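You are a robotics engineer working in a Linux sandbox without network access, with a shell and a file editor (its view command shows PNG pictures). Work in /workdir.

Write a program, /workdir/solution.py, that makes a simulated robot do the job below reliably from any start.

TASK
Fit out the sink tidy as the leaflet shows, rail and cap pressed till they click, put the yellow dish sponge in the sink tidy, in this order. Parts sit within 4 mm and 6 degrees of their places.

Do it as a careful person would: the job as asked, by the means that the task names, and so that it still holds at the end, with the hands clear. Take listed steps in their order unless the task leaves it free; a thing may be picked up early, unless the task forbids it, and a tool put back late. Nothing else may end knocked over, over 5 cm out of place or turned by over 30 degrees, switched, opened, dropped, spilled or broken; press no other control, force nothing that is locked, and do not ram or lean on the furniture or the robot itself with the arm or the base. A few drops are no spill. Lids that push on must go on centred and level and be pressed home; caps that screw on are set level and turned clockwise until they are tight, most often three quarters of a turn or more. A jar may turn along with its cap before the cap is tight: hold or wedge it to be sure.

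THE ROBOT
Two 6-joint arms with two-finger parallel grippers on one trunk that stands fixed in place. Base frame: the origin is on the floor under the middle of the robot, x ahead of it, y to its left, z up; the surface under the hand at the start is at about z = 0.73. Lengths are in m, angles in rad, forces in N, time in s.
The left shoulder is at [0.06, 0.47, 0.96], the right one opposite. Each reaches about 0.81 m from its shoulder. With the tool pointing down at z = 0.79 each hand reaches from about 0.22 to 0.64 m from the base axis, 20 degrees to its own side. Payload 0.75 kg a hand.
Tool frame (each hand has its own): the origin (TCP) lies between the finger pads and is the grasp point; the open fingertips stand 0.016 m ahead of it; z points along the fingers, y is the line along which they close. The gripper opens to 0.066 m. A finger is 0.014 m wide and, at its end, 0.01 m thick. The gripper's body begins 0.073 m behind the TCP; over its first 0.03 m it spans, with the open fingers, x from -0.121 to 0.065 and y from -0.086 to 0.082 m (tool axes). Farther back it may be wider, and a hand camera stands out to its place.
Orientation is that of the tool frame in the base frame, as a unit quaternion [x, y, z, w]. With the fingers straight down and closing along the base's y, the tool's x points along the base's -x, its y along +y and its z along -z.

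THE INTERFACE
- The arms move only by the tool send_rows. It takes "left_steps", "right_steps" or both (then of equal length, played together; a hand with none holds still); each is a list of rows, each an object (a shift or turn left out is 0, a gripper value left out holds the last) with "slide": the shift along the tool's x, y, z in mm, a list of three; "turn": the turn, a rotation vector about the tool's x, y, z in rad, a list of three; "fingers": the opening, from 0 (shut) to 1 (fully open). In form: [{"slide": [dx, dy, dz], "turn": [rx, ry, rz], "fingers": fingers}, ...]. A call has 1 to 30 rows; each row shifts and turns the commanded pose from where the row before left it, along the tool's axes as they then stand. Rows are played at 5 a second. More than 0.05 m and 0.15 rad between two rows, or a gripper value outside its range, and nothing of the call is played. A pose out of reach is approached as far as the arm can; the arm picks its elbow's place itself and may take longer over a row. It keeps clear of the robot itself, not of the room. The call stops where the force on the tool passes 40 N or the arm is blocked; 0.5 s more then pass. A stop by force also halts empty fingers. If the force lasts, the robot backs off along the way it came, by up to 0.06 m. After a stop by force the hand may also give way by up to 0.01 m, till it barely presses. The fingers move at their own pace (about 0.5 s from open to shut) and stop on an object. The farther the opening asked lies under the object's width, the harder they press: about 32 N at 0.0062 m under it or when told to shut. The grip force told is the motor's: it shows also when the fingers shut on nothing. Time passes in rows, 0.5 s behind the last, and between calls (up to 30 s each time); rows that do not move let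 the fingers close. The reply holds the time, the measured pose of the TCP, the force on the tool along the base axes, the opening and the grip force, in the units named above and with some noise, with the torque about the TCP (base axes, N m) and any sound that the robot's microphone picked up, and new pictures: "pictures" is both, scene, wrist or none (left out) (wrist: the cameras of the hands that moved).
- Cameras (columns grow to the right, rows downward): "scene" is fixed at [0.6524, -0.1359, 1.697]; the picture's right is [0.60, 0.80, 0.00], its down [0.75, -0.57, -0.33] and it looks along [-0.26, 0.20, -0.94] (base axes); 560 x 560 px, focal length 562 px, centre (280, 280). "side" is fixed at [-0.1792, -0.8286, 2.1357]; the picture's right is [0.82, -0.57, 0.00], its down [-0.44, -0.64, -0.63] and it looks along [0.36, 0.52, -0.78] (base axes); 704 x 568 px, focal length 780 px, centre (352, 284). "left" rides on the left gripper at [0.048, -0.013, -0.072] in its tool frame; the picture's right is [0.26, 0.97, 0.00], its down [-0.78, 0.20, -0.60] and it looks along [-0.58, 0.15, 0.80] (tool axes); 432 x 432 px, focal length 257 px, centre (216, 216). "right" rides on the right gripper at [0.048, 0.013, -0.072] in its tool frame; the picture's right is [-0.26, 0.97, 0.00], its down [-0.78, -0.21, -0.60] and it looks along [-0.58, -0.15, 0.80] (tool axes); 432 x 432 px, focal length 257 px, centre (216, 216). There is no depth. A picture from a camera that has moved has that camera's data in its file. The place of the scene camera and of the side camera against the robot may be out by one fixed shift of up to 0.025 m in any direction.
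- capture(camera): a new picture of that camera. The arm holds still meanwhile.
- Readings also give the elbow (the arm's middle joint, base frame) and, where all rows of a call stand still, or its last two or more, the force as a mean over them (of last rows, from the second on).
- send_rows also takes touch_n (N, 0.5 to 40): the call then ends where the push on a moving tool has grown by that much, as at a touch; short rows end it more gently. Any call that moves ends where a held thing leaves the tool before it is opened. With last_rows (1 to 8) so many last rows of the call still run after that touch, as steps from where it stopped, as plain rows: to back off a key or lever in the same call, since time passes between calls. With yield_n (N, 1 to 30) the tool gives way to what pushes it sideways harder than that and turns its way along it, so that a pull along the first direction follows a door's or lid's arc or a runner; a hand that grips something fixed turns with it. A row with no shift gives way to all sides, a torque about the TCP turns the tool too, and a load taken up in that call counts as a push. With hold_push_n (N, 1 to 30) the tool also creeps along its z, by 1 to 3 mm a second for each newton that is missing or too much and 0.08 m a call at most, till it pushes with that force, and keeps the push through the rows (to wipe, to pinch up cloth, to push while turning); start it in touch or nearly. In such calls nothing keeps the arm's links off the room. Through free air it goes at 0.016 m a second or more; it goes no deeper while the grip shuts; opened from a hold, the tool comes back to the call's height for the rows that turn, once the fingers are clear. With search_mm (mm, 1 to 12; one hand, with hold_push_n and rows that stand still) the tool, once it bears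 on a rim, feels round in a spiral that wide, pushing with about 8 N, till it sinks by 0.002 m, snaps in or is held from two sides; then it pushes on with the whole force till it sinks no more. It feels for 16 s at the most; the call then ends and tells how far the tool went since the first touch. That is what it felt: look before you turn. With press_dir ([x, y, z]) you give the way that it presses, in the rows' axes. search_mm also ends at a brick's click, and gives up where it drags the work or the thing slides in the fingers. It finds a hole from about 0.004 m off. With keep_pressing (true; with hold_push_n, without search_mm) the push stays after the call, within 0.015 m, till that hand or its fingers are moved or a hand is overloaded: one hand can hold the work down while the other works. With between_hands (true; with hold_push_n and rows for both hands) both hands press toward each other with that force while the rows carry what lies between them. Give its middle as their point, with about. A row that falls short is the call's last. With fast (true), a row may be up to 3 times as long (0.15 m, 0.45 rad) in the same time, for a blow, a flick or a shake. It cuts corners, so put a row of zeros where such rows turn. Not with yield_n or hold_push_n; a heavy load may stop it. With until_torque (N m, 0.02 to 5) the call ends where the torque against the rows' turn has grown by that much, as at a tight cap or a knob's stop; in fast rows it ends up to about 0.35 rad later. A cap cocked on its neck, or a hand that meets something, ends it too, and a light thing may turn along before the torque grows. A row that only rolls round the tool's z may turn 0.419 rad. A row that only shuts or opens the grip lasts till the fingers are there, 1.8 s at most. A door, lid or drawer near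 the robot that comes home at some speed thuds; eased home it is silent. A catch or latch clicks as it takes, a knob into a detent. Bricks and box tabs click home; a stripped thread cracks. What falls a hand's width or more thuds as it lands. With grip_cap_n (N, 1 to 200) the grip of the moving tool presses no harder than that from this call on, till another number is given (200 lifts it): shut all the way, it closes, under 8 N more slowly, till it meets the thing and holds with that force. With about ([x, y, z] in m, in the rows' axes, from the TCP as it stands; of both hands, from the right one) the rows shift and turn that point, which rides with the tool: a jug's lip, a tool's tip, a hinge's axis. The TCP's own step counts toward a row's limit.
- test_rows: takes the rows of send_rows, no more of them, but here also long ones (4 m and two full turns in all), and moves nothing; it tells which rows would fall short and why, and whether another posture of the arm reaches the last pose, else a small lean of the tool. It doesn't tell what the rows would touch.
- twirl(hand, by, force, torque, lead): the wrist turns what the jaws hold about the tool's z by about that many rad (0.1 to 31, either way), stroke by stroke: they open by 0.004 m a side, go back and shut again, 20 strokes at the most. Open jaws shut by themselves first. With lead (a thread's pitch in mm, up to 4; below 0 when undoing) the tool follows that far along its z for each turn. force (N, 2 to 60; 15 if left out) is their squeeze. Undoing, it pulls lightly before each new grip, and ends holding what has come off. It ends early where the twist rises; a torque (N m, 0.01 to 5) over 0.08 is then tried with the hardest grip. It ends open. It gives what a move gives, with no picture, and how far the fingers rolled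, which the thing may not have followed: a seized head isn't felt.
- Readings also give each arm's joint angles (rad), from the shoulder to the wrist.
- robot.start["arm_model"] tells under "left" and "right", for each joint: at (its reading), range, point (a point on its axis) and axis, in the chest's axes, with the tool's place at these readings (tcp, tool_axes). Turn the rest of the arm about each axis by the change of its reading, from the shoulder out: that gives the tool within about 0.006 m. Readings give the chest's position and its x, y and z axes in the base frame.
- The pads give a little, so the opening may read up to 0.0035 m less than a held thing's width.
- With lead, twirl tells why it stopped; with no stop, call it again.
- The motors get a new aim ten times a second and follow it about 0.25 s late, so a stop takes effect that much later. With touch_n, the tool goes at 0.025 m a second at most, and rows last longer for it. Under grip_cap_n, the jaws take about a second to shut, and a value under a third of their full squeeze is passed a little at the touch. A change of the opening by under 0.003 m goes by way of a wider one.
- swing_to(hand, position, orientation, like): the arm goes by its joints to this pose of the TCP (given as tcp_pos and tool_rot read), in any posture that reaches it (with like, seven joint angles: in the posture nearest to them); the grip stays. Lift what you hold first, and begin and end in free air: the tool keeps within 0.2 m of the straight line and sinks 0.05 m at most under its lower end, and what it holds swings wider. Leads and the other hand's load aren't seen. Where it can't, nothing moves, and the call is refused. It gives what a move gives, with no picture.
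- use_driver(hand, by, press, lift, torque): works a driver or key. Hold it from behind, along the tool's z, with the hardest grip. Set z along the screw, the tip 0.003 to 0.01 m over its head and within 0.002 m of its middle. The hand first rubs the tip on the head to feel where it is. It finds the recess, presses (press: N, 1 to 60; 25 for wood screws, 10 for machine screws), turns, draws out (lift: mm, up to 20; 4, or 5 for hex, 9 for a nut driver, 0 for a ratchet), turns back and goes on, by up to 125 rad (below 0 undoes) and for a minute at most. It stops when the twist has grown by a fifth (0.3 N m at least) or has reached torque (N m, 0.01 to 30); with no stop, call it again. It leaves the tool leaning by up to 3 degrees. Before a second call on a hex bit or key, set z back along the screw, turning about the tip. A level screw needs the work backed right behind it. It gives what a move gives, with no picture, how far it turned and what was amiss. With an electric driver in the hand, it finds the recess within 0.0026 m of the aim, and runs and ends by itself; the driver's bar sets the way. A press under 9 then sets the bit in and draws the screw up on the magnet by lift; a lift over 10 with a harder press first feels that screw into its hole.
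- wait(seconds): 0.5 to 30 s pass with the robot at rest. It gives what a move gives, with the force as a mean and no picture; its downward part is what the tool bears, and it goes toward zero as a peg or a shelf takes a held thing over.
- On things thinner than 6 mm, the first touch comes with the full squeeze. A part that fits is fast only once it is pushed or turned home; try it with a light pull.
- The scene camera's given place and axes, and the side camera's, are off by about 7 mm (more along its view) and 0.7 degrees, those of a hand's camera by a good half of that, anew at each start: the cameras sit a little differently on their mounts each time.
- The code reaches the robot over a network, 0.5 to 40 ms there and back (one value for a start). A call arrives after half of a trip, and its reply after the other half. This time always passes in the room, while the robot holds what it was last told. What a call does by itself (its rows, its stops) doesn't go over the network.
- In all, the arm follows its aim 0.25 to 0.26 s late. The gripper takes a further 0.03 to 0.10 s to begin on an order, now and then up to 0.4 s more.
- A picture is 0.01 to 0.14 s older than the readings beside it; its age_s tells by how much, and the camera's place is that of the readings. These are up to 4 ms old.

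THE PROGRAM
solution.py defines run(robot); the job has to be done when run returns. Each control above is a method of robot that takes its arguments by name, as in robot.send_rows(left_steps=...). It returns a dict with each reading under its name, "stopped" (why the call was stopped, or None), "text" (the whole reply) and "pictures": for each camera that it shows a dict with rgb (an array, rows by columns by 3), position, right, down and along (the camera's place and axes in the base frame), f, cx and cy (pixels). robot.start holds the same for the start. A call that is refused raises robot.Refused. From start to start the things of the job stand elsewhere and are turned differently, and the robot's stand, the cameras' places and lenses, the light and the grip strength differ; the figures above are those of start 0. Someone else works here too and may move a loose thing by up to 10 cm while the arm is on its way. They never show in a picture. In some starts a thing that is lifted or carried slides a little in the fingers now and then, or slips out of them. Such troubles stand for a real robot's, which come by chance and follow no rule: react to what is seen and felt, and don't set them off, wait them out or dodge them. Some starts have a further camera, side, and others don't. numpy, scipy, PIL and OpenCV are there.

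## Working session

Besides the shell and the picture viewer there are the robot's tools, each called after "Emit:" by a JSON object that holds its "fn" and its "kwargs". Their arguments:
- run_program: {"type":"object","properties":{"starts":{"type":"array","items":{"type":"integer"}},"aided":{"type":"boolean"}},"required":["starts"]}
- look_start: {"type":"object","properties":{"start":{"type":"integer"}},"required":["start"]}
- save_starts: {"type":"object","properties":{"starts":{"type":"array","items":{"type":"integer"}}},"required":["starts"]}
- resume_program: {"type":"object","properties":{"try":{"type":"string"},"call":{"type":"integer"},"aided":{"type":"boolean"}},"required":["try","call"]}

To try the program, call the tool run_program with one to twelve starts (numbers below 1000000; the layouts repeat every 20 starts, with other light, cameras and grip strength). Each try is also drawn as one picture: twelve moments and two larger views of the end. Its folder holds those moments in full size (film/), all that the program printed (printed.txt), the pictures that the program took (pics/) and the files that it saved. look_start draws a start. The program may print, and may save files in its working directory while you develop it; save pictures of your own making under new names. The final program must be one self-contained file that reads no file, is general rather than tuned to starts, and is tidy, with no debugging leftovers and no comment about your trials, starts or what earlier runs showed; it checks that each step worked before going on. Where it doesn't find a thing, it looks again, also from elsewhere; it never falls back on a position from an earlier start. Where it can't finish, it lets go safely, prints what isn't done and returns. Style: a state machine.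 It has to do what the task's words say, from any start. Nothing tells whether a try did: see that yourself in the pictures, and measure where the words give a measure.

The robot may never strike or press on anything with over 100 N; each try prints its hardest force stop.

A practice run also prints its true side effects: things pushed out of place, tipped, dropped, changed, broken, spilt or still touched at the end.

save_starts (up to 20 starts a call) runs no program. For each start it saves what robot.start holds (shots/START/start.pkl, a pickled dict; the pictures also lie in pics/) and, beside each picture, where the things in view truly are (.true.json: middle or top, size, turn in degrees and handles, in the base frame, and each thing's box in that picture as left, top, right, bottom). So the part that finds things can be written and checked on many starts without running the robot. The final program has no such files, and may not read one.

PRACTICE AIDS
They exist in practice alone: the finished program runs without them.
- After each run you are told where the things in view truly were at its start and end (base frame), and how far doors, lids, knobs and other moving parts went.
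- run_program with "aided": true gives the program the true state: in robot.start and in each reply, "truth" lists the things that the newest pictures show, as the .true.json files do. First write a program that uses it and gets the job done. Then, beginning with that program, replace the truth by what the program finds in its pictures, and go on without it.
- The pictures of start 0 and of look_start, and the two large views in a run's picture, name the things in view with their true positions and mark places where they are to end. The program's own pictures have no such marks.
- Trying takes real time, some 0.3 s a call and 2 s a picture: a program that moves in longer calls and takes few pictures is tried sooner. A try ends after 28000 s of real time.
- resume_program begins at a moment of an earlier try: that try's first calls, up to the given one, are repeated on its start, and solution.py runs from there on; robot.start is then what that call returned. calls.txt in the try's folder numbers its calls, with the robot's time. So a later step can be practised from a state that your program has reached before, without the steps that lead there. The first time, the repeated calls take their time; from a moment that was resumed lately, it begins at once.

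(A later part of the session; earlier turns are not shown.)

View /workdir/v/m0.png

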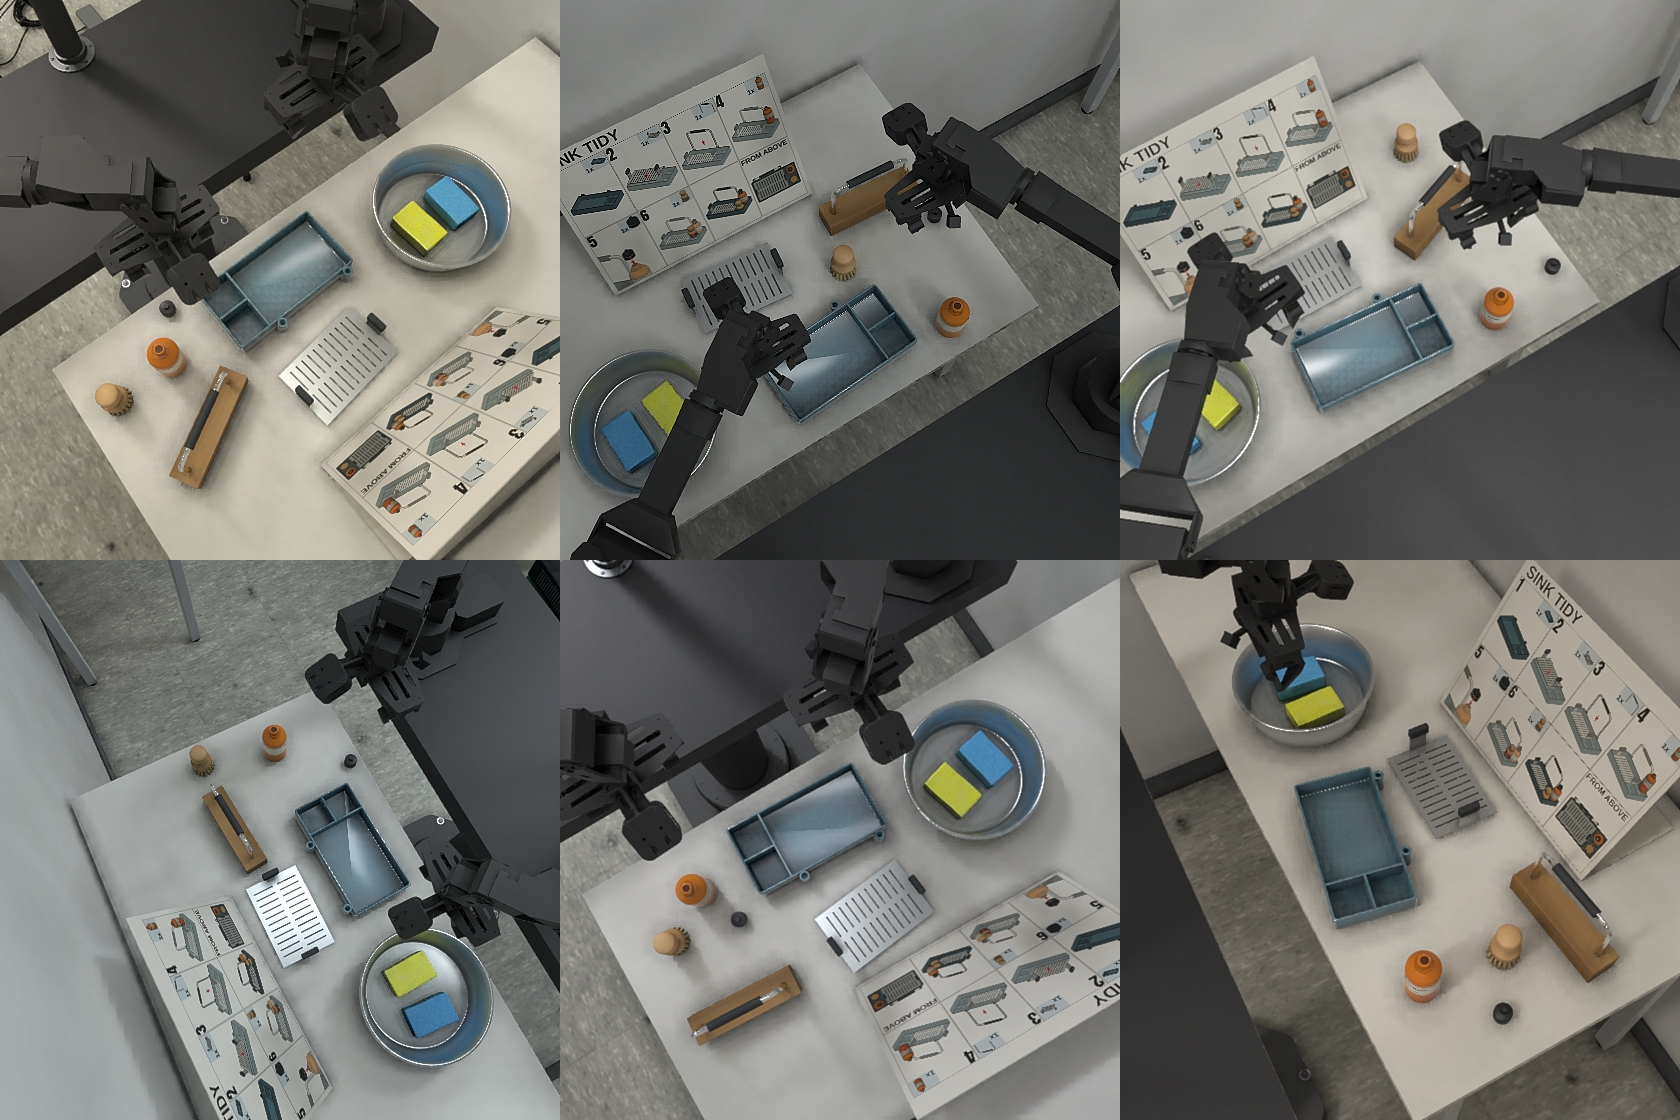

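View /workdir/v/m1.png

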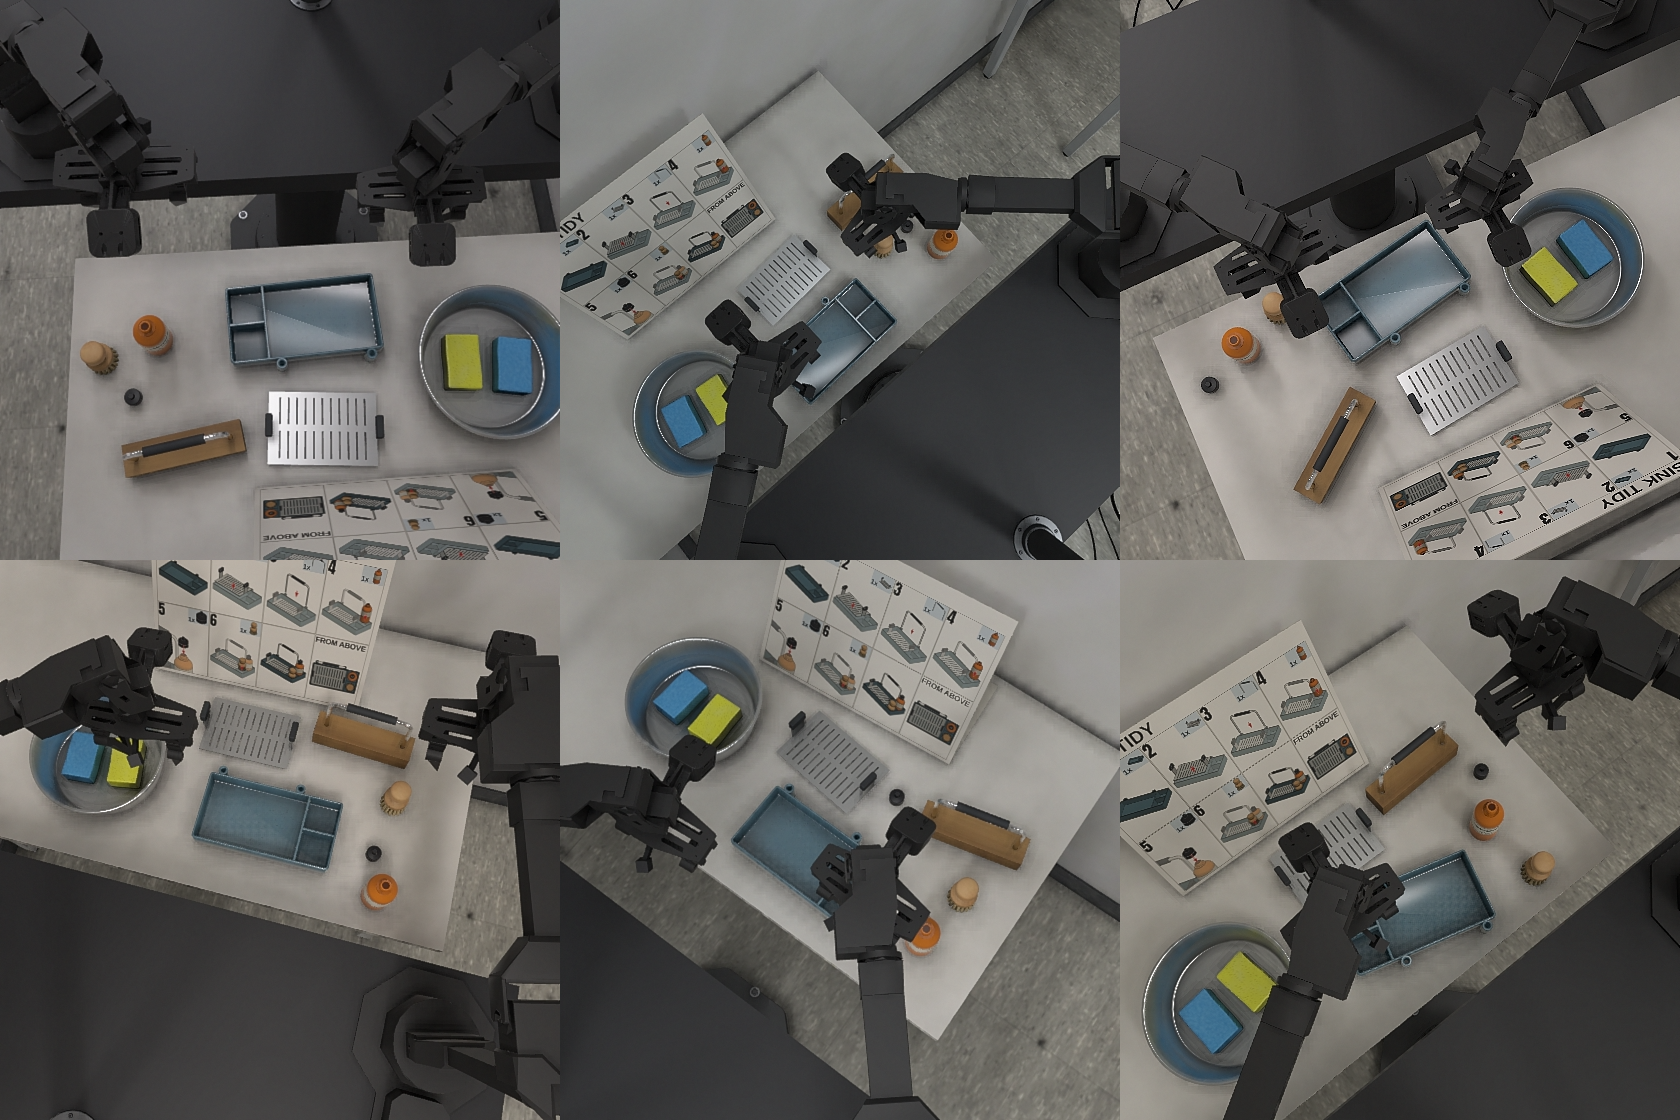

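```bash
cd /workdir; cat > tab.py <<'E'
import json,pickle,glob,numpy as np
for s in range(20):
    d=pickle.load(open(f'shots/{s}/start.pkl','rb'))
    T={}
    for f in glob.glob(f'shots/{s}/pics/*.true.json'):
        for t in json.load(open(f))['things']:
            key=t['name']+('_top' if 'top' in t else '')+(str(round(t['centre'][1],2)) if t['name']=='dish sponge' else '')
            T[key]=t
    print('---',s,list(d['pictures']),d['left_tcp_pos'],d['right_tcp_pos'],d['chest position'],d['pictures']['scene']['position'],d['pictures']['scene']['f'],d['pictures']['right']['f'],d['pictures']['left']['f'])
    for k in sorted(T):
        t=T[k]
        print('   ',k,t.get('centre',t.get('top')),t.get('size'),t.get('yaw'),t.get('foot_top_z'),t.get('corners',''))
E
python3 tab.py
```

```text
--- 0 ['scene', 'right', 'left', 'side'] [0.3118, 0.1669, 1.0531] [0.3393, -0.0949, 1.0037] [-0.0002, 0.0001, 0.9599] [ 0.6524 -0.1359  1.697 ] 562.0 256.8 256.8
    cloth rail [0.514, -0.19, 0.799] [0.161, 0.015, 0.123] -60.0 [0.738, 0.86] 
    dish sponge0.32 [0.455, 0.321, 0.75] None None None [[0.41, 0.345, 0.749], [0.414, 0.291, 0.752], [0.501, 0.297, 0.751], [0.496, 0.351, 0.748]]
    dish sponge0.41 [0.453, 0.405, 0.75] None None None [[0.41, 0.433, 0.749], [0.41, 0.379, 0.752], [0.497, 0.377, 0.751], [0.497, 0.431, 0.748]]
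    drain grid [0.56, 0.046, 0.76] [0.186, 0.116, 0.06] -83.0 [0.73, 0.79] 
    pot brush [0.382, -0.292, 0.769] [0.051, 0.05, 0.078] -169.0 [0.73, 0.808] 
    rail block [0.514, -0.19, 0.75] [0.19, 0.05, 0.04] -60.0 [0.73, 0.77] 
    sink tidy [0.382, 0.051, 0.748] [0.256, 0.148, 0.036] -88.0 [0.73, 0.766] 
    sink tidy_top [0.373, 0.081, 0.741] [0.172, 0.116] -88.0 None 
    soap bottle [0.382, -0.184, 0.783] [0.052, 0.052, 0.107] -16.0 [0.73, 0.837] 
    soap cap [0.299, -0.135, 0.743] [0.028, 0.028, 0.027] 103.0 [0.73, 0.757] 
    steel bowl [0.454, 0.363, 0.767] [0.25, 0.248, 0.074] -89.0 [0.73, 0.804] 
--- 1 ['scene', 'right', 'left', 'side'] [0.3523, -0.0053, 0.963] [0.4026, -0.3204, 1.0788] [0.0001, -0.0002, 0.9601] [0.0733 0.0354 2.0588] 757.4 256.8 256.8
    cloth rail [0.603, -0.346, 0.799] [0.161, 0.015, 0.123] -93.0 [0.738, 0.86] 
    dish sponge0.16 [0.436, 0.163, 0.75] None None None [[0.389, 0.182, 0.749], [0.399, 0.129, 0.752], [0.484, 0.143, 0.751], [0.474, 0.196, 0.748]]
    dish sponge0.25 [0.427, 0.246, 0.75] None None None [[0.381, 0.27, 0.749], [0.386, 0.216, 0.752], [0.472, 0.223, 0.751], [0.467, 0.276, 0.748]]
    drain grid [0.585, -0.045, 0.76] [0.186, 0.116, 0.06] 85.0 [0.73, 0.79] 
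    leaflet [0.779, -0.057, 0.863] [0.42, 0.193, 0.265] -91.0 [0.73, 0.995] 
    pot brush [0.514, -0.234, 0.769] [0.051, 0.05, 0.078] -104.0 [0.73, 0.808] 
    rail block [0.603, -0.346, 0.75] [0.19, 0.05, 0.04] -93.0 [0.73, 0.77] 
    sink tidy [0.383, -0.138, 0.748] [0.256, 0.148, 0.036] -86.0 [0.73, 0.766] 
    sink tidy_top [0.373, -0.108, 0.741] [0.172, 0.116] -86.0 None 
    soap bottle [0.319, -0.343, 0.783] [0.052, 0.052, 0.107] 93.0 [0.73, 0.837] 
    soap cap [0.515, -0.441, 0.743] [0.028, 0.028, 0.027] 4.0 [0.73, 0.757] 
    steel bowl [0.432, 0.205, 0.767] [0.25, 0.248, 0.074] -83.0 [0.73, 0.804] 
--- 2 ['scene', 'right', 'left', 'side'] [0.3644, 0.2038, 1.0024] [0.3215, -0.1457, 1.0425] [0.0001, -0.0, 0.9601] [-0.0296  0.2136  2.0365] 769.3 256.8 256.8
    cloth rail [0.513, -0.187, 0.799] [0.161, 0.015, 0.123] -68.0 [0.738, 0.86] 
    dish sponge0.33 [0.403, 0.328, 0.75] None None None [[0.353, 0.342, 0.749], [0.369, 0.29, 0.752], [0.452, 0.314, 0.751], [0.437, 0.365, 0.748]]
    dish sponge0.41 [0.384, 0.41, 0.75] None None None [[0.336, 0.428, 0.749], [0.347, 0.375, 0.752], [0.432, 0.391, 0.751], [0.421, 0.444, 0.748]]
    drain grid [0.519, 0.09, 0.76] [0.186, 0.116, 0.06] -90.0 [0.73, 0.79] 
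    leaflet [0.699, 0.116, 0.863] [0.42, 0.193, 0.265] -87.0 [0.73, 0.995] 
    pot brush [0.666, -0.216, 0.769] [0.051, 0.05, 0.078] -129.0 [0.73, 0.808] 
    rail block [0.513, -0.187, 0.75] [0.19, 0.05, 0.04] -68.0 [0.73, 0.77] 
    sink tidy [0.353, 0.044, 0.748] [0.256, 0.148, 0.036] -94.0 [0.73, 0.766] 
    sink tidy_top [0.348, 0.076, 0.741] [0.172, 0.116] -94.0 None 
    soap bottle [0.287, -0.173, 0.783] [0.052, 0.052, 0.107] -168.0 [0.73, 0.837] 
    soap cap [0.313, -0.318, 0.743] [0.028, 0.028, 0.027] -173.0 [0.73, 0.757] 
    steel bowl [0.393, 0.369, 0.767] [0.25, 0.248, 0.074] -77.0 [0.73, 0.804] 
--- 3 ['scene', 'right', 'left', 'side'] [0.3494, 0.0479, 0.964] [0.3254, -0.2635, 1.0845] [0.0001, -0.0001, 0.96] [0.6074 0.0406 1.7476] 488.5 256.8 256.8
    cloth rail [0.593, -0.273, 0.799] [0.161, 0.015, 0.123] -85.0 [0.738, 0.86] 
    dish sponge0.15 [0.411, 0.149, 0.75] None None None [[0.367, 0.175, 0.749], [0.368, 0.121, 0.752], [0.455, 0.122, 0.751], [0.453, 0.176, 0.748]]
    dish sponge0.23 [0.413, 0.233, 0.75] None None None [[0.369, 0.209, 0.752], [0.455, 0.203, 0.751], [0.458, 0.256, 0.748], [0.372, 0.263, 0.749]]
    drain grid [0.569, -0.06, 0.76] [0.186, 0.116, 0.06] -90.0 [0.73, 0.79] 
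    leaflet [0.748, 0.063, 0.863] [0.42, 0.193, 0.265] -87.0 [0.73, 0.995] 
    pot brush [0.593, -0.445, 0.769] [0.051, 0.05, 0.078] 23.0 [0.73, 0.808] 
    rail block [0.593, -0.273, 0.75] [0.19, 0.05, 0.04] -85.0 [0.73, 0.77] 
    sink tidy [0.4, -0.126, 0.748] [0.256, 0.148, 0.036] -88.0 [0.73, 0.766] 
    sink tidy_top [0.39, -0.096, 0.741] [0.172, 0.116] -88.0 None 
    soap bottle [0.433, -0.405, 0.783] [0.052, 0.052, 0.107] -99.0 [0.73, 0.837] 
    soap cap [0.293, -0.305, 0.743] [0.028, 0.028, 0.027] -60.0 [0.73, 0.757] 
    steel bowl [0.412, 0.191, 0.767] [0.25, 0.248, 0.074] -92.0 [0.73, 0.804] 
--- 4 ['scene', 'right', 'left', 'side'] [0.3122, 0.167, 1.0472] [0.2713, -0.0995, 1.0763] [0.0, -0.0001, 0.9598] [0.5358 0.0235 1.7714] 571.7 256.8 256.8
    cloth rail [0.582, -0.196, 0.799] [0.161, 0.015, 0.123] -94.0 [0.738, 0.86] 
    dish sponge0.31 [0.452, 0.307, 0.75] None None None [[0.403, 0.322, 0.749], [0.418, 0.27, 0.752], [0.501, 0.292, 0.751], [0.487, 0.344, 0.748]]
    dish sponge0.39 [0.434, 0.389, 0.75] None None None [[0.387, 0.408, 0.749], [0.397, 0.355, 0.752], [0.482, 0.37, 0.751], [0.472, 0.423, 0.748]]
    drain grid [0.569, 0.072, 0.76] [0.186, 0.116, 0.06] -85.0 [0.73, 0.79] 
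    pot brush [0.425, -0.251, 0.769] [0.051, 0.05, 0.078] 81.0 [0.73, 0.808] 
    sink tidy [0.383, 0.049, 0.748] [0.256, 0.148, 0.036] -92.0 [0.73, 0.766] 
    sink tidy_top [0.377, 0.081, 0.741] [0.172, 0.116] -92.0 None 
    soap bottle [0.372, -0.169, 0.783] [0.052, 0.052, 0.107] 101.0 [0.73, 0.837] 
    soap cap [0.45, -0.136, 0.743] [0.028, 0.028, 0.027] 138.0 [0.73, 0.757] 
    steel bowl [0.443, 0.348, 0.767] [0.25, 0.248, 0.074] -78.0 [0.73, 0.804] 
--- 5 ['scene', 'right', 'left', 'side'] [0.396, 0.2553, 1.0356] [0.3567, -0.6783, 1.0336] [-0.0001, -0.0, 0.96] [ 0.2048 -0.4377  1.8301] 769.3 256.8 256.8
    cloth rail [0.648, -0.159, 0.799] [0.161, 0.015, 0.123] -85.0 [0.738, 0.86] 
    dish sponge0.38 [0.491, 0.381, 0.75] None None None [[0.447, 0.407, 0.749], [0.449, 0.353, 0.752], [0.535, 0.354, 0.751], [0.534, 0.408, 0.748]]
    dish sponge0.47 [0.494, 0.465, 0.75] None None None [[0.449, 0.441, 0.752], [0.536, 0.434, 0.751], [0.539, 0.488, 0.748], [0.453, 0.495, 0.749]]
    drain grid [0.616, 0.149, 0.76] [0.186, 0.116, 0.06] -92.0 [0.73, 0.79] 
    pot brush [0.546, -0.158, 0.769] [0.051, 0.05, 0.078] -59.0 [0.73, 0.808] 
    sink tidy [0.438, 0.106, 0.748] [0.256, 0.148, 0.036] -101.0 [0.73, 0.766] 
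    sink tidy_top [0.435, 0.138, 0.741] [0.172, 0.116] -101.0 None 
    soap bottle [0.414, -0.144, 0.783] [0.052, 0.052, 0.107] -69.0 [0.73, 0.837] 
    soap cap [0.496, -0.236, 0.743] [0.028, 0.028, 0.027] 14.0 [0.73, 0.757] 
    steel bowl [0.493, 0.423, 0.767] [0.25, 0.248, 0.074] -92.0 [0.73, 0.804] 
--- 6 ['scene', 'right', 'left', 'side'] [0.3414, 0.0907, 1.0077] [0.3328, -0.2538, 1.0811] [-0.0001, 0.0001, 0.9601] [ 0.6608 -0.0866  1.7442] 600.1 256.8 256.8
    cloth rail [0.608, -0.257, 0.799] [0.161, 0.015, 0.123] -81.0 [0.738, 0.86] 
    dish sponge0.2 [0.496, 0.205, 0.75] None None None [[0.451, 0.181, 0.752], [0.537, 0.175, 0.751], [0.541, 0.228, 0.748], [0.454, 0.235, 0.749]]
    dish sponge0.29 [0.506, 0.288, 0.75] None None None [[0.459, 0.269, 0.752], [0.545, 0.254, 0.751], [0.553, 0.308, 0.748], [0.468, 0.322, 0.749]]
    drain grid [0.588, -0.034, 0.76] [0.186, 0.116, 0.06] -94.0 [0.73, 0.79] 
    pot brush [0.454, -0.397, 0.769] [0.051, 0.05, 0.078] 148.0 [0.73, 0.808] 
    rail block [0.608, -0.257, 0.75] [0.19, 0.05, 0.04] -81.0 [0.73, 0.77] 
    sink tidy [0.415, -0.053, 0.748] [0.256, 0.148, 0.036] -87.0 [0.73, 0.766] 
    sink tidy_top [0.405, -0.023, 0.741] [0.172, 0.116] -87.0 None 
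    soap bottle [0.425, -0.305, 0.783] [0.052, 0.052, 0.107] 136.0 [0.73, 0.837] 
    soap cap [0.521, -0.344, 0.743] [0.028, 0.028, 0.027] -174.0 [0.73, 0.757] 
    steel bowl [0.501, 0.247, 0.767] [0.25, 0.248, 0.074] -97.0 [0.73, 0.804] 
--- 7 ['scene', 'right', 'left', 'side'] [0.3232, 0.1435, 1.0157] [0.3926, -0.1374, 0.9648] [0.0001, 0.0002, 0.9599] [0.2524 0.0808 1.7803] 468.1 256.8 256.8
    cloth rail [0.523, -0.227, 0.799] [0.161, 0.015, 0.123] -88.0 [0.738, 0.86] 
    dish sponge0.31 [0.382, 0.306, 0.75] None None None [[0.336, 0.284, 0.752], [0.422, 0.275, 0.751], [0.427, 0.328, 0.748], [0.341, 0.338, 0.749]]
    dish sponge0.39 [0.395, 0.389, 0.75] None None None [[0.347, 0.371, 0.752], [0.432, 0.354, 0.751], [0.442, 0.407, 0.748], [0.357, 0.424, 0.749]]
    drain grid [0.494, 0.039, 0.76] [0.186, 0.116, 0.06] -85.0 [0.73, 0.79] 
    leaflet [0.71, 0.175, 0.863] [0.42, 0.193, 0.265] -90.0 [0.73, 0.995] 
    pot brush [0.407, -0.176, 0.769] [0.051, 0.05, 0.078] -119.0 [0.73, 0.808] 
    rail block [0.523, -0.227, 0.75] [0.19, 0.05, 0.04] -88.0 [0.73, 0.77] 
    sink tidy [0.326, 0.044, 0.748] [0.256, 0.148, 0.036] -88.0 [0.73, 0.766] 
    sink tidy_top [0.317, 0.074, 0.741] [0.172, 0.116] -88.0 None 
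    soap bottle [0.321, -0.273, 0.783] [0.052, 0.052, 0.107] -24.0 [0.73, 0.837] 
    soap cap [0.405, -0.251, 0.743] [0.028, 0.028, 0.027] -20.0 [0.73, 0.757] 
    steel bowl [0.388, 0.348, 0.767] [0.25, 0.248, 0.074] -99.0 [0.73, 0.804] 
--- 8 ['scene', 'right', 'left', 'side'] [0.3495, 0.0443, 0.9636] [0.3431, -0.2397, 1.0621] [-0.0001, 0.0, 0.9601] [ 0.6494 -0.2136  2.0683] 769.3 256.8 256.8
    cloth rail [0.571, -0.292, 0.799] [0.161, 0.015, 0.123] -54.0 [0.738, 0.86] 
    dish sponge0.17 [0.471, 0.167, 0.75] None None None [[0.422, 0.183, 0.749], [0.436, 0.13, 0.752], [0.52, 0.152, 0.751], [0.506, 0.204, 0.748]]
    dish sponge0.25 [0.454, 0.249, 0.75] None None None [[0.407, 0.269, 0.749], [0.416, 0.216, 0.752], [0.502, 0.23, 0.751], [0.492, 0.283, 0.748]]
    drain grid [0.562, -0.057, 0.76] [0.186, 0.116, 0.06] -85.0 [0.73, 0.79] 
    leaflet [0.766, -0.051, 0.863] [0.42, 0.193, 0.265] -91.0 [0.73, 0.995] 
    pot brush [0.316, -0.287, 0.769] [0.051, 0.05, 0.078] 97.0 [0.73, 0.808] 
    rail block [0.571, -0.292, 0.75] [0.19, 0.05, 0.04] -54.0 [0.73, 0.77] 
    sink tidy [0.381, -0.093, 0.748] [0.256, 0.148, 0.036] -80.0 [0.73, 0.766] 
    sink tidy_top [0.368, -0.064, 0.741] [0.172, 0.116] -80.0 None 
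    soap bottle [0.353, -0.367, 0.783] [0.052, 0.052, 0.107] 55.0 [0.73, 0.837] 
    soap cap [0.386, -0.446, 0.743] [0.028, 0.028, 0.027] 162.0 [0.73, 0.757] 
    steel bowl [0.462, 0.208, 0.767] [0.25, 0.248, 0.074] -79.0 [0.73, 0.804] 
--- 9 ['scene', 'right', 'left', 'side'] [0.3513, 0.0227, 1.0082] [0.4033, -0.4003, 1.0709] [-0.0, 0.0, 0.9601] [ 0.0908 -0.2223  1.7064] 539.1 256.8 256.8
    cloth rail [0.571, -0.279, 0.799] [0.161, 0.015, 0.123] -93.0 [0.738, 0.86] 
    dish sponge0.15 [0.408, 0.147, 0.75] None None None [[0.361, 0.167, 0.749], [0.37, 0.113, 0.752], [0.456, 0.127, 0.751], [0.446, 0.18, 0.748]]
    dish sponge0.23 [0.399, 0.23, 0.75] None None None [[0.353, 0.254, 0.749], [0.358, 0.2, 0.752], [0.444, 0.207, 0.751], [0.439, 0.26, 0.748]]
    drain grid [0.538, -0.061, 0.76] [0.186, 0.116, 0.06] -90.0 [0.73, 0.79] 
    leaflet [0.728, -0.044, 0.863] [0.42, 0.193, 0.265] -89.0 [0.73, 0.995] 
    pot brush [0.465, -0.365, 0.769] [0.051, 0.05, 0.078] 14.0 [0.73, 0.808] 
    rail block [0.571, -0.279, 0.75] [0.19, 0.05, 0.04] -93.0 [0.73, 0.77] 
    sink tidy [0.371, -0.144, 0.748] [0.256, 0.148, 0.036] -90.0 [0.73, 0.766] 
    sink tidy_top [0.362, -0.113, 0.741] [0.172, 0.116] -90.0 None 
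    soap bottle [0.281, -0.367, 0.783] [0.052, 0.052, 0.107] 80.0 [0.73, 0.837] 
    soap cap [0.356, -0.348, 0.743] [0.028, 0.028, 0.027] 103.0 [0.73, 0.757] 
    steel bowl [0.403, 0.189, 0.767] [0.25, 0.248, 0.074] -83.0 [0.73, 0.804] 
--- 10 ['scene', 'right', 'left', 'side'] [0.2847, 0.0514, 1.0382] [0.3578, -0.2155, 1.0346] [-0.0, -0.0001, 0.9602] [ 0.1865 -0.3326  2.0125] 752.5 256.8 256.8
    cloth rail [0.638, -0.26, 0.799] [0.161, 0.015, 0.123] -77.0 [0.738, 0.86] 
    dish sponge0.24 [0.544, 0.244, 0.75] None None None [[0.5, 0.271, 0.749], [0.501, 0.217, 0.752], [0.588, 0.218, 0.751], [0.587, 0.272, 0.748]]
    drain grid [0.614, 0.027, 0.76] [0.186, 0.116, 0.06] -97.0 [0.73, 0.79] 
    pot brush [0.537, -0.307, 0.769] [0.051, 0.05, 0.078] -164.0 [0.73, 0.808] 
    rail block [0.638, -0.26, 0.75] [0.19, 0.05, 0.04] -77.0 [0.73, 0.77] 
    sink tidy [0.448, -0.055, 0.748] [0.256, 0.148, 0.036] -91.0 [0.73, 0.766] 
    sink tidy_top [0.44, -0.024, 0.741] [0.172, 0.116] -91.0 None 
    soap bottle [0.433, -0.291, 0.783] [0.052, 0.052, 0.107] 15.0 [0.73, 0.837] 
    soap cap [0.623, -0.11, 0.743] [0.028, 0.028, 0.027] -147.0 [0.73, 0.757] 
--- 11 ['scene', 'right', 'left', 'side'] [0.3516, 0.0187, 0.9629] [0.4107, -0.3077, 1.0701] [-0.0001, -0.0001, 0.9599] [0.21   0.0447 1.7099] 546.8 256.8 256.8
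    cloth rail [0.56, -0.25, 0.799] [0.161, 0.015, 0.123] -86.0 [0.738, 0.86] 
    dish sponge0.2 [0.422, 0.204, 0.75] None None None [[0.374, 0.221, 0.749], [0.386, 0.168, 0.752], [0.471, 0.187, 0.751], [0.458, 0.24, 0.748]]
    dish sponge0.29 [0.408, 0.287, 0.75] None None None [[0.361, 0.308, 0.749], [0.369, 0.254, 0.752], [0.455, 0.266, 0.751], [0.447, 0.319, 0.748]]
    drain grid [0.53, -0.03, 0.76] [0.186, 0.116, 0.06] 90.0 [0.73, 0.79] 
    leaflet [0.722, 0.012, 0.863] [0.42, 0.193, 0.265] -89.0 [0.73, 0.995] 
    pot brush [0.273, -0.308, 0.769] [0.051, 0.05, 0.078] -162.0 [0.73, 0.808] 
    rail block [0.56, -0.25, 0.75] [0.19, 0.05, 0.04] -86.0 [0.73, 0.77] 
    sink tidy [0.34, -0.084, 0.748] [0.256, 0.148, 0.036] 76.0 [0.73, 0.766] 
    sink tidy_top [0.34, -0.116, 0.741] [0.172, 0.116] 76.0 None 
    soap bottle [0.395, -0.289, 0.783] [0.052, 0.052, 0.107] -134.0 [0.73, 0.837] 
    soap cap [0.484, -0.357, 0.743] [0.028, 0.028, 0.027] -122.0 [0.73, 0.757] 
    steel bowl [0.415, 0.245, 0.767] [0.25, 0.248, 0.074] -80.0 [0.73, 0.804] 
--- 12 ['scene', 'right', 'left', 'side'] [0.3503, 0.032, 0.9633] [0.3919, -0.3148, 1.0124] [-0.0002, 0.0001, 0.9601] [0.0602 0.0818 2.0217] 769.3 256.8 256.8
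    cloth rail [0.58, -0.361, 0.799] [0.161, 0.015, 0.123] -85.0 [0.738, 0.86] 
    dish sponge0.19 [0.445, 0.192, 0.75] None None None [[0.397, 0.209, 0.749], [0.409, 0.157, 0.752], [0.494, 0.175, 0.751], [0.482, 0.228, 0.748]]
    dish sponge0.28 [0.432, 0.275, 0.75] None None None [[0.385, 0.297, 0.749], [0.392, 0.243, 0.752], [0.478, 0.254, 0.751], [0.471, 0.307, 0.748]]
    drain grid [0.577, -0.051, 0.76] [0.186, 0.116, 0.06] -87.0 [0.73, 0.79] 
    leaflet [0.761, -0.058, 0.863] [0.42, 0.193, 0.265] -89.0 [0.73, 0.995] 
    pot brush [0.427, -0.441, 0.769] [0.051, 0.05, 0.078] -56.0 [0.73, 0.808] 
    rail block [0.58, -0.361, 0.75] [0.19, 0.05, 0.04] -85.0 [0.73, 0.77] 
    sink tidy [0.414, -0.085, 0.748] [0.256, 0.148, 0.036] -93.0 [0.73, 0.766] 
    sink tidy_top [0.407, -0.053, 0.741] [0.172, 0.116] -93.0 None 
    soap bottle [0.345, -0.29, 0.783] [0.052, 0.052, 0.107] 103.0 [0.73, 0.837] 
    soap cap [0.386, -0.365, 0.743] [0.028, 0.028, 0.027] -49.0 [0.73, 0.757] 
    steel bowl [0.438, 0.234, 0.767] [0.25, 0.248, 0.074] -81.0 [0.73, 0.804] 
--- 13 ['scene', 'right', 'left', 'side'] [0.3309, 0.1261, 1.0425] [0.399, -0.2128, 1.0012] [0.0002, 0.0, 0.9598] [ 0.0799 -0.1834  1.6839] 562.9 256.8 256.8
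    cloth rail [0.476, -0.255, 0.799] [0.161, 0.015, 0.123] -91.0 [0.738, 0.86] 
    dish sponge0.26 [0.335, 0.262, 0.75] None None None [[0.291, 0.237, 0.752], [0.378, 0.234, 0.751], [0.379, 0.288, 0.748], [0.292, 0.291, 0.749]]
    dish sponge0.35 [0.342, 0.346, 0.75] None None None [[0.296, 0.324, 0.752], [0.382, 0.314, 0.751], [0.388, 0.367, 0.748], [0.302, 0.378, 0.749]]
    drain grid [0.474, 0.061, 0.76] [0.186, 0.116, 0.06] -90.0 [0.73, 0.79] 
    leaflet [0.646, 0.033, 0.863] [0.42, 0.193, 0.265] -90.0 [0.73, 0.995] 
    pot brush [0.354, -0.227, 0.769] [0.051, 0.05, 0.078] 133.0 [0.73, 0.808] 
    rail block [0.476, -0.255, 0.75] [0.19, 0.05, 0.04] -91.0 [0.73, 0.77] 
    sink tidy [0.308, -0.002, 0.748] [0.256, 0.148, 0.036] -89.0 [0.73, 0.766] 
    sink tidy_top [0.299, 0.029, 0.741] [0.172, 0.116] -89.0 None 
    soap bottle [0.268, -0.224, 0.783] [0.052, 0.052, 0.107] -82.0 [0.73, 0.837] 
    soap cap [0.228, -0.325, 0.743] [0.028, 0.028, 0.027] -137.0 [0.73, 0.757] 
    steel bowl [0.338, 0.304, 0.767] [0.25, 0.248, 0.074] -95.0 [0.73, 0.804] 
--- 14 ['scene', 'right', 'left', 'side'] [0.2789, 0.078, 1.0711] [0.3023, -0.1839, 1.0718] [-0.0, 0.0, 0.96] [0.5115 0.0102 1.733 ] 603.4 256.8 256.8
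    cloth rail [0.579, -0.164, 0.799] [0.161, 0.015, 0.123] -80.0 [0.738, 0.86] 
    dish sponge0.32 [0.478, 0.321, 0.75] None None None [[0.43, 0.338, 0.749], [0.442, 0.285, 0.752], [0.527, 0.304, 0.751], [0.514, 0.356, 0.748]]
    drain grid [0.568, 0.055, 0.76] [0.186, 0.116, 0.06] -90.0 [0.73, 0.79] 
    pot brush [0.331, -0.201, 0.769] [0.051, 0.05, 0.078] 92.0 [0.73, 0.808] 
    rail block [0.579, -0.164, 0.75] [0.19, 0.05, 0.04] -80.0 [0.73, 0.77] 
    sink tidy [0.409, -0.003, 0.748] [0.256, 0.148, 0.036] 86.0 [0.73, 0.766] 
    sink tidy_top [0.415, -0.035, 0.741] [0.172, 0.116] 86.0 None 
    soap bottle [0.436, -0.3, 0.783] [0.052, 0.052, 0.107] 162.0 [0.73, 0.837] 
    soap cap [0.405, -0.194, 0.743] [0.028, 0.028, 0.027] 112.0 [0.73, 0.757] 
--- 15 ['scene', 'right', 'left', 'side'] [0.3417, 0.0879, 0.9932] [0.3921, -0.2644, 1.0181] [-0.0002, 0.0, 0.9601] [0.3459 0.0135 1.7247] 627.4 256.8 256.8
    cloth rail [0.543, -0.308, 0.799] [0.161, 0.015, 0.123] -93.0 [0.738, 0.86] 
    dish sponge0.24 [0.395, 0.24, 0.75] None None None [[0.346, 0.253, 0.749], [0.362, 0.201, 0.752], [0.445, 0.226, 0.751], [0.429, 0.278, 0.748]]
    dish sponge0.32 [0.375, 0.321, 0.75] None None None [[0.327, 0.339, 0.749], [0.338, 0.286, 0.752], [0.423, 0.304, 0.751], [0.412, 0.356, 0.748]]
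    drain grid [0.519, -0.031, 0.76] [0.186, 0.116, 0.06] -91.0 [0.73, 0.79] 
    leaflet [0.713, 0.016, 0.863] [0.42, 0.193, 0.265] -85.0 [0.73, 0.995] 
    pot brush [0.392, -0.287, 0.769] [0.051, 0.05, 0.078] -144.0 [0.73, 0.808] 
    rail block [0.543, -0.308, 0.75] [0.19, 0.05, 0.04] -93.0 [0.73, 0.77] 
    sink tidy [0.342, -0.043, 0.748] [0.256, 0.148, 0.036] -95.0 [0.73, 0.766] 
    sink tidy_top [0.336, -0.011, 0.741] [0.172, 0.116] -95.0 None 
    soap bottle [0.305, -0.281, 0.783] [0.052, 0.052, 0.107] 164.0 [0.73, 0.837] 
    soap cap [0.354, -0.368, 0.743] [0.028, 0.028, 0.027] 136.0 [0.73, 0.757] 
    steel bowl [0.385, 0.28, 0.767] [0.25, 0.248, 0.074] -76.0 [0.73, 0.804] 
--- 16 ['scene', 'right', 'left', 'side'] [0.3513, 0.027, 0.9632] [0.4137, -0.3917, 1.0546] [-0.0002, 0.0001, 0.9602] [ 0.2602 -0.0331  1.7461] 619.2 256.8 256.8
    cloth rail [0.577, -0.285, 0.799] [0.161, 0.015, 0.123] -111.0 [0.738, 0.86] 
    dish sponge0.18 [0.444, 0.184, 0.75] None None None [[0.399, 0.161, 0.752], [0.485, 0.154, 0.751], [0.489, 0.208, 0.748], [0.402, 0.215, 0.749]]
    dish sponge0.27 [0.455, 0.268, 0.75] None None None [[0.408, 0.249, 0.752], [0.493, 0.234, 0.751], [0.502, 0.287, 0.748], [0.417, 0.302, 0.749]]
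    drain grid [0.571, -0.065, 0.76] [0.186, 0.116, 0.06] -93.0 [0.73, 0.79] 
    leaflet [0.776, -0.015, 0.863] [0.42, 0.193, 0.265] -89.0 [0.73, 0.995] 
    pot brush [0.46, -0.44, 0.769] [0.051, 0.05, 0.078] -166.0 [0.73, 0.808] 
    rail block [0.577, -0.285, 0.75] [0.19, 0.05, 0.04] -111.0 [0.73, 0.77] 
    sink tidy [0.374, -0.093, 0.748] [0.256, 0.148, 0.036] -83.0 [0.73, 0.766] 
    sink tidy_top [0.362, -0.063, 0.741] [0.172, 0.116] -83.0 None 
    soap bottle [0.433, -0.279, 0.783] [0.052, 0.052, 0.107] 11.0 [0.73, 0.837] 
    soap cap [0.441, -0.37, 0.743] [0.028, 0.028, 0.027] -178.0 [0.73, 0.757] 
    steel bowl [0.449, 0.226, 0.767] [0.25, 0.248, 0.074] -98.0 [0.73, 0.804] 
--- 17 ['scene', 'right', 'left', 'side'] [0.335, 0.1124, 1.0254] [0.3162, -0.7246, 0.9926] [0.0001, -0.0001, 0.9601] [ 0.4937 -0.069   1.8925] 646.2 256.8 256.8
    cloth rail [0.536, -0.176, 0.799] [0.161, 0.015, 0.123] -79.0 [0.738, 0.86] 
    dish sponge0.34 [0.384, 0.336, 0.75] None None None [[0.34, 0.362, 0.749], [0.342, 0.309, 0.752], [0.428, 0.31, 0.751], [0.427, 0.364, 0.748]]
    dish sponge0.42 [0.387, 0.42, 0.75] None None None [[0.342, 0.396, 0.752], [0.429, 0.39, 0.751], [0.432, 0.444, 0.748], [0.345, 0.45, 0.749]]
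    drain grid [0.52, 0.064, 0.76] [0.186, 0.116, 0.06] -88.0 [0.73, 0.79] 
    leaflet [0.701, 0.101, 0.863] [0.42, 0.193, 0.265] -91.0 [0.73, 0.995] 
    pot brush [0.673, -0.169, 0.769] [0.051, 0.05, 0.078] -127.0 [0.73, 0.808] 
    rail block [0.536, -0.176, 0.75] [0.19, 0.05, 0.04] -79.0 [0.73, 0.77] 
    sink tidy [0.339, 0.004, 0.748] [0.256, 0.148, 0.036] -101.0 [0.73, 0.766] 
    sink tidy_top [0.337, 0.036, 0.741] [0.172, 0.116] -101.0 None 
    soap bottle [0.352, -0.235, 0.783] [0.052, 0.052, 0.107] -166.0 [0.73, 0.837] 
    soap cap [0.409, -0.304, 0.743] [0.028, 0.028, 0.027] -16.0 [0.73, 0.757] 
    steel bowl [0.386, 0.378, 0.767] [0.25, 0.248, 0.074] -92.0 [0.73, 0.804] 
--- 18 ['scene', 'right', 'left', 'side'] [0.3532, 0.2238, 1.0446] [0.346, -0.0644, 0.997] [0.0, -0.0001, 0.9601] [ 0.0947 -0.1468  1.7524] 660.3 256.8 256.8
    cloth rail [0.454, -0.093, 0.799] [0.161, 0.015, 0.123] -84.0 [0.738, 0.86] 
    dish sponge0.38 [0.335, 0.382, 0.75] None None None [[0.291, 0.409, 0.749], [0.292, 0.355, 0.752], [0.379, 0.355, 0.751], [0.377, 0.409, 0.748]]
    dish sponge0.47 [0.338, 0.466, 0.75] None None None [[0.293, 0.442, 0.752], [0.379, 0.436, 0.751], [0.383, 0.489, 0.748], [0.296, 0.496, 0.749]]
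    drain grid [0.485, 0.145, 0.76] [0.186, 0.116, 0.06] -102.0 [0.73, 0.79] 
    leaflet [0.676, 0.228, 0.863] [0.42, 0.193, 0.265] -89.0 [0.73, 0.995] 
    pot brush [0.313, -0.275, 0.769] [0.051, 0.05, 0.078] 167.0 [0.73, 0.808] 
    rail block [0.454, -0.093, 0.75] [0.19, 0.05, 0.04] -84.0 [0.73, 0.77] 
    sink tidy [0.294, 0.054, 0.748] [0.256, 0.148, 0.036] -96.0 [0.73, 0.766] 
    sink tidy_top [0.289, 0.086, 0.741] [0.172, 0.116] -96.0 None 
    soap bottle [0.333, -0.196, 0.783] [0.052, 0.052, 0.107] -83.0 [0.73, 0.837] 
    soap cap [0.219, -0.162, 0.743] [0.028, 0.028, 0.027] 135.0 [0.73, 0.757] 
    steel bowl [0.336, 0.424, 0.767] [0.25, 0.248, 0.074] -92.0 [0.73, 0.804] 
--- 19 ['scene', 'right', 'left', 'side'] [0.3433, 0.0814, 0.9646] [0.3951, -0.244, 0.9977] [-0.0, 0.0001, 0.9601] [0.1862 0.1126 1.6319] 545.2 256.8 256.8
    cloth rail [0.639, -0.209, 0.799] [0.161, 0.015, 0.123] -99.0 [0.738, 0.86] 
    dish sponge0.26 [0.519, 0.256, 0.75] None None None [[0.471, 0.275, 0.749], [0.481, 0.222, 0.752], [0.567, 0.238, 0.751], [0.556, 0.291, 0.748]]
    dish sponge0.34 [0.507, 0.34, 0.75] None None None [[0.461, 0.362, 0.749], [0.467, 0.309, 0.752], [0.553, 0.317, 0.751], [0.547, 0.37, 0.748]]
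    drain grid [0.619, 0.04, 0.76] [0.186, 0.116, 0.06] -90.0 [0.73, 0.79] 
    pot brush [0.381, -0.279, 0.769] [0.051, 0.05, 0.078] 173.0 [0.73, 0.808] 
    rail block [0.639, -0.209, 0.75] [0.19, 0.05, 0.04] -99.0 [0.73, 0.77] 
    sink tidy [0.442, -0.051, 0.748] [0.256, 0.148, 0.036] 104.0 [0.73, 0.766] 
    sink tidy_top [0.457, -0.079, 0.741] [0.172, 0.116] 104.0 None 
    soap bottle [0.473, -0.282, 0.783] [0.052, 0.052, 0.107] 40.0 [0.73, 0.837] 
    soap cap [0.565, -0.261, 0.743] [0.028, 0.028, 0.027] 177.0 [0.73, 0.757] 
    steel bowl [0.513, 0.298, 0.767] [0.25, 0.248, 0.074] -82.0 [0.73, 0.804] 
```

```bash
cd /workdir; python3 -c "
from PIL import Image
W=Image.new('RGB',(560*4,560*2))
for i in range(8):
    W.paste(Image.open(f'shots/{12+i}/pics/000_scene.png'),(560*(i%4),560*(i//4)))
W.save(f'v/m2.png')
"
cat > solution.py <<'E'
import numpy as np, pickle
from scipy.spatial.transform import Rotation as Ro
def look(tcp, pitch, yaw=0):
    R = Ro.from_euler('z', yaw, degrees=True) * Ro.from_euler('y', 180 - pitch, degrees=True)
    return list(tcp), list(R.as_quat())
def run(robot):
    log=[]
    for p,pitch,yaw in [((0.45,0.10,1.05),10,-15),((0.52,0.16,0.98),25,-15),((0.58,0.2,0.97),25,-15),((0.58,0.08,0.97),25,-15),((0.58,0.0,0.97),25,-15),((0.58,0.2,0.88),25,-15),((0.58,0.08,0.88),25,-15),((0.58,0.0,0.88),25,-15)]:
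        pos,q=look(p,pitch,yaw)
        try:
            r=robot.swing_to(hand='left',position=pos,orientation=q)
        except robot.Refused as e:
            print('ref',e); continue
        print(r['text'])
        r=robot.capture(camera='left')
        print(r['text'], r.keys())
E
```

```text
(no output)
```

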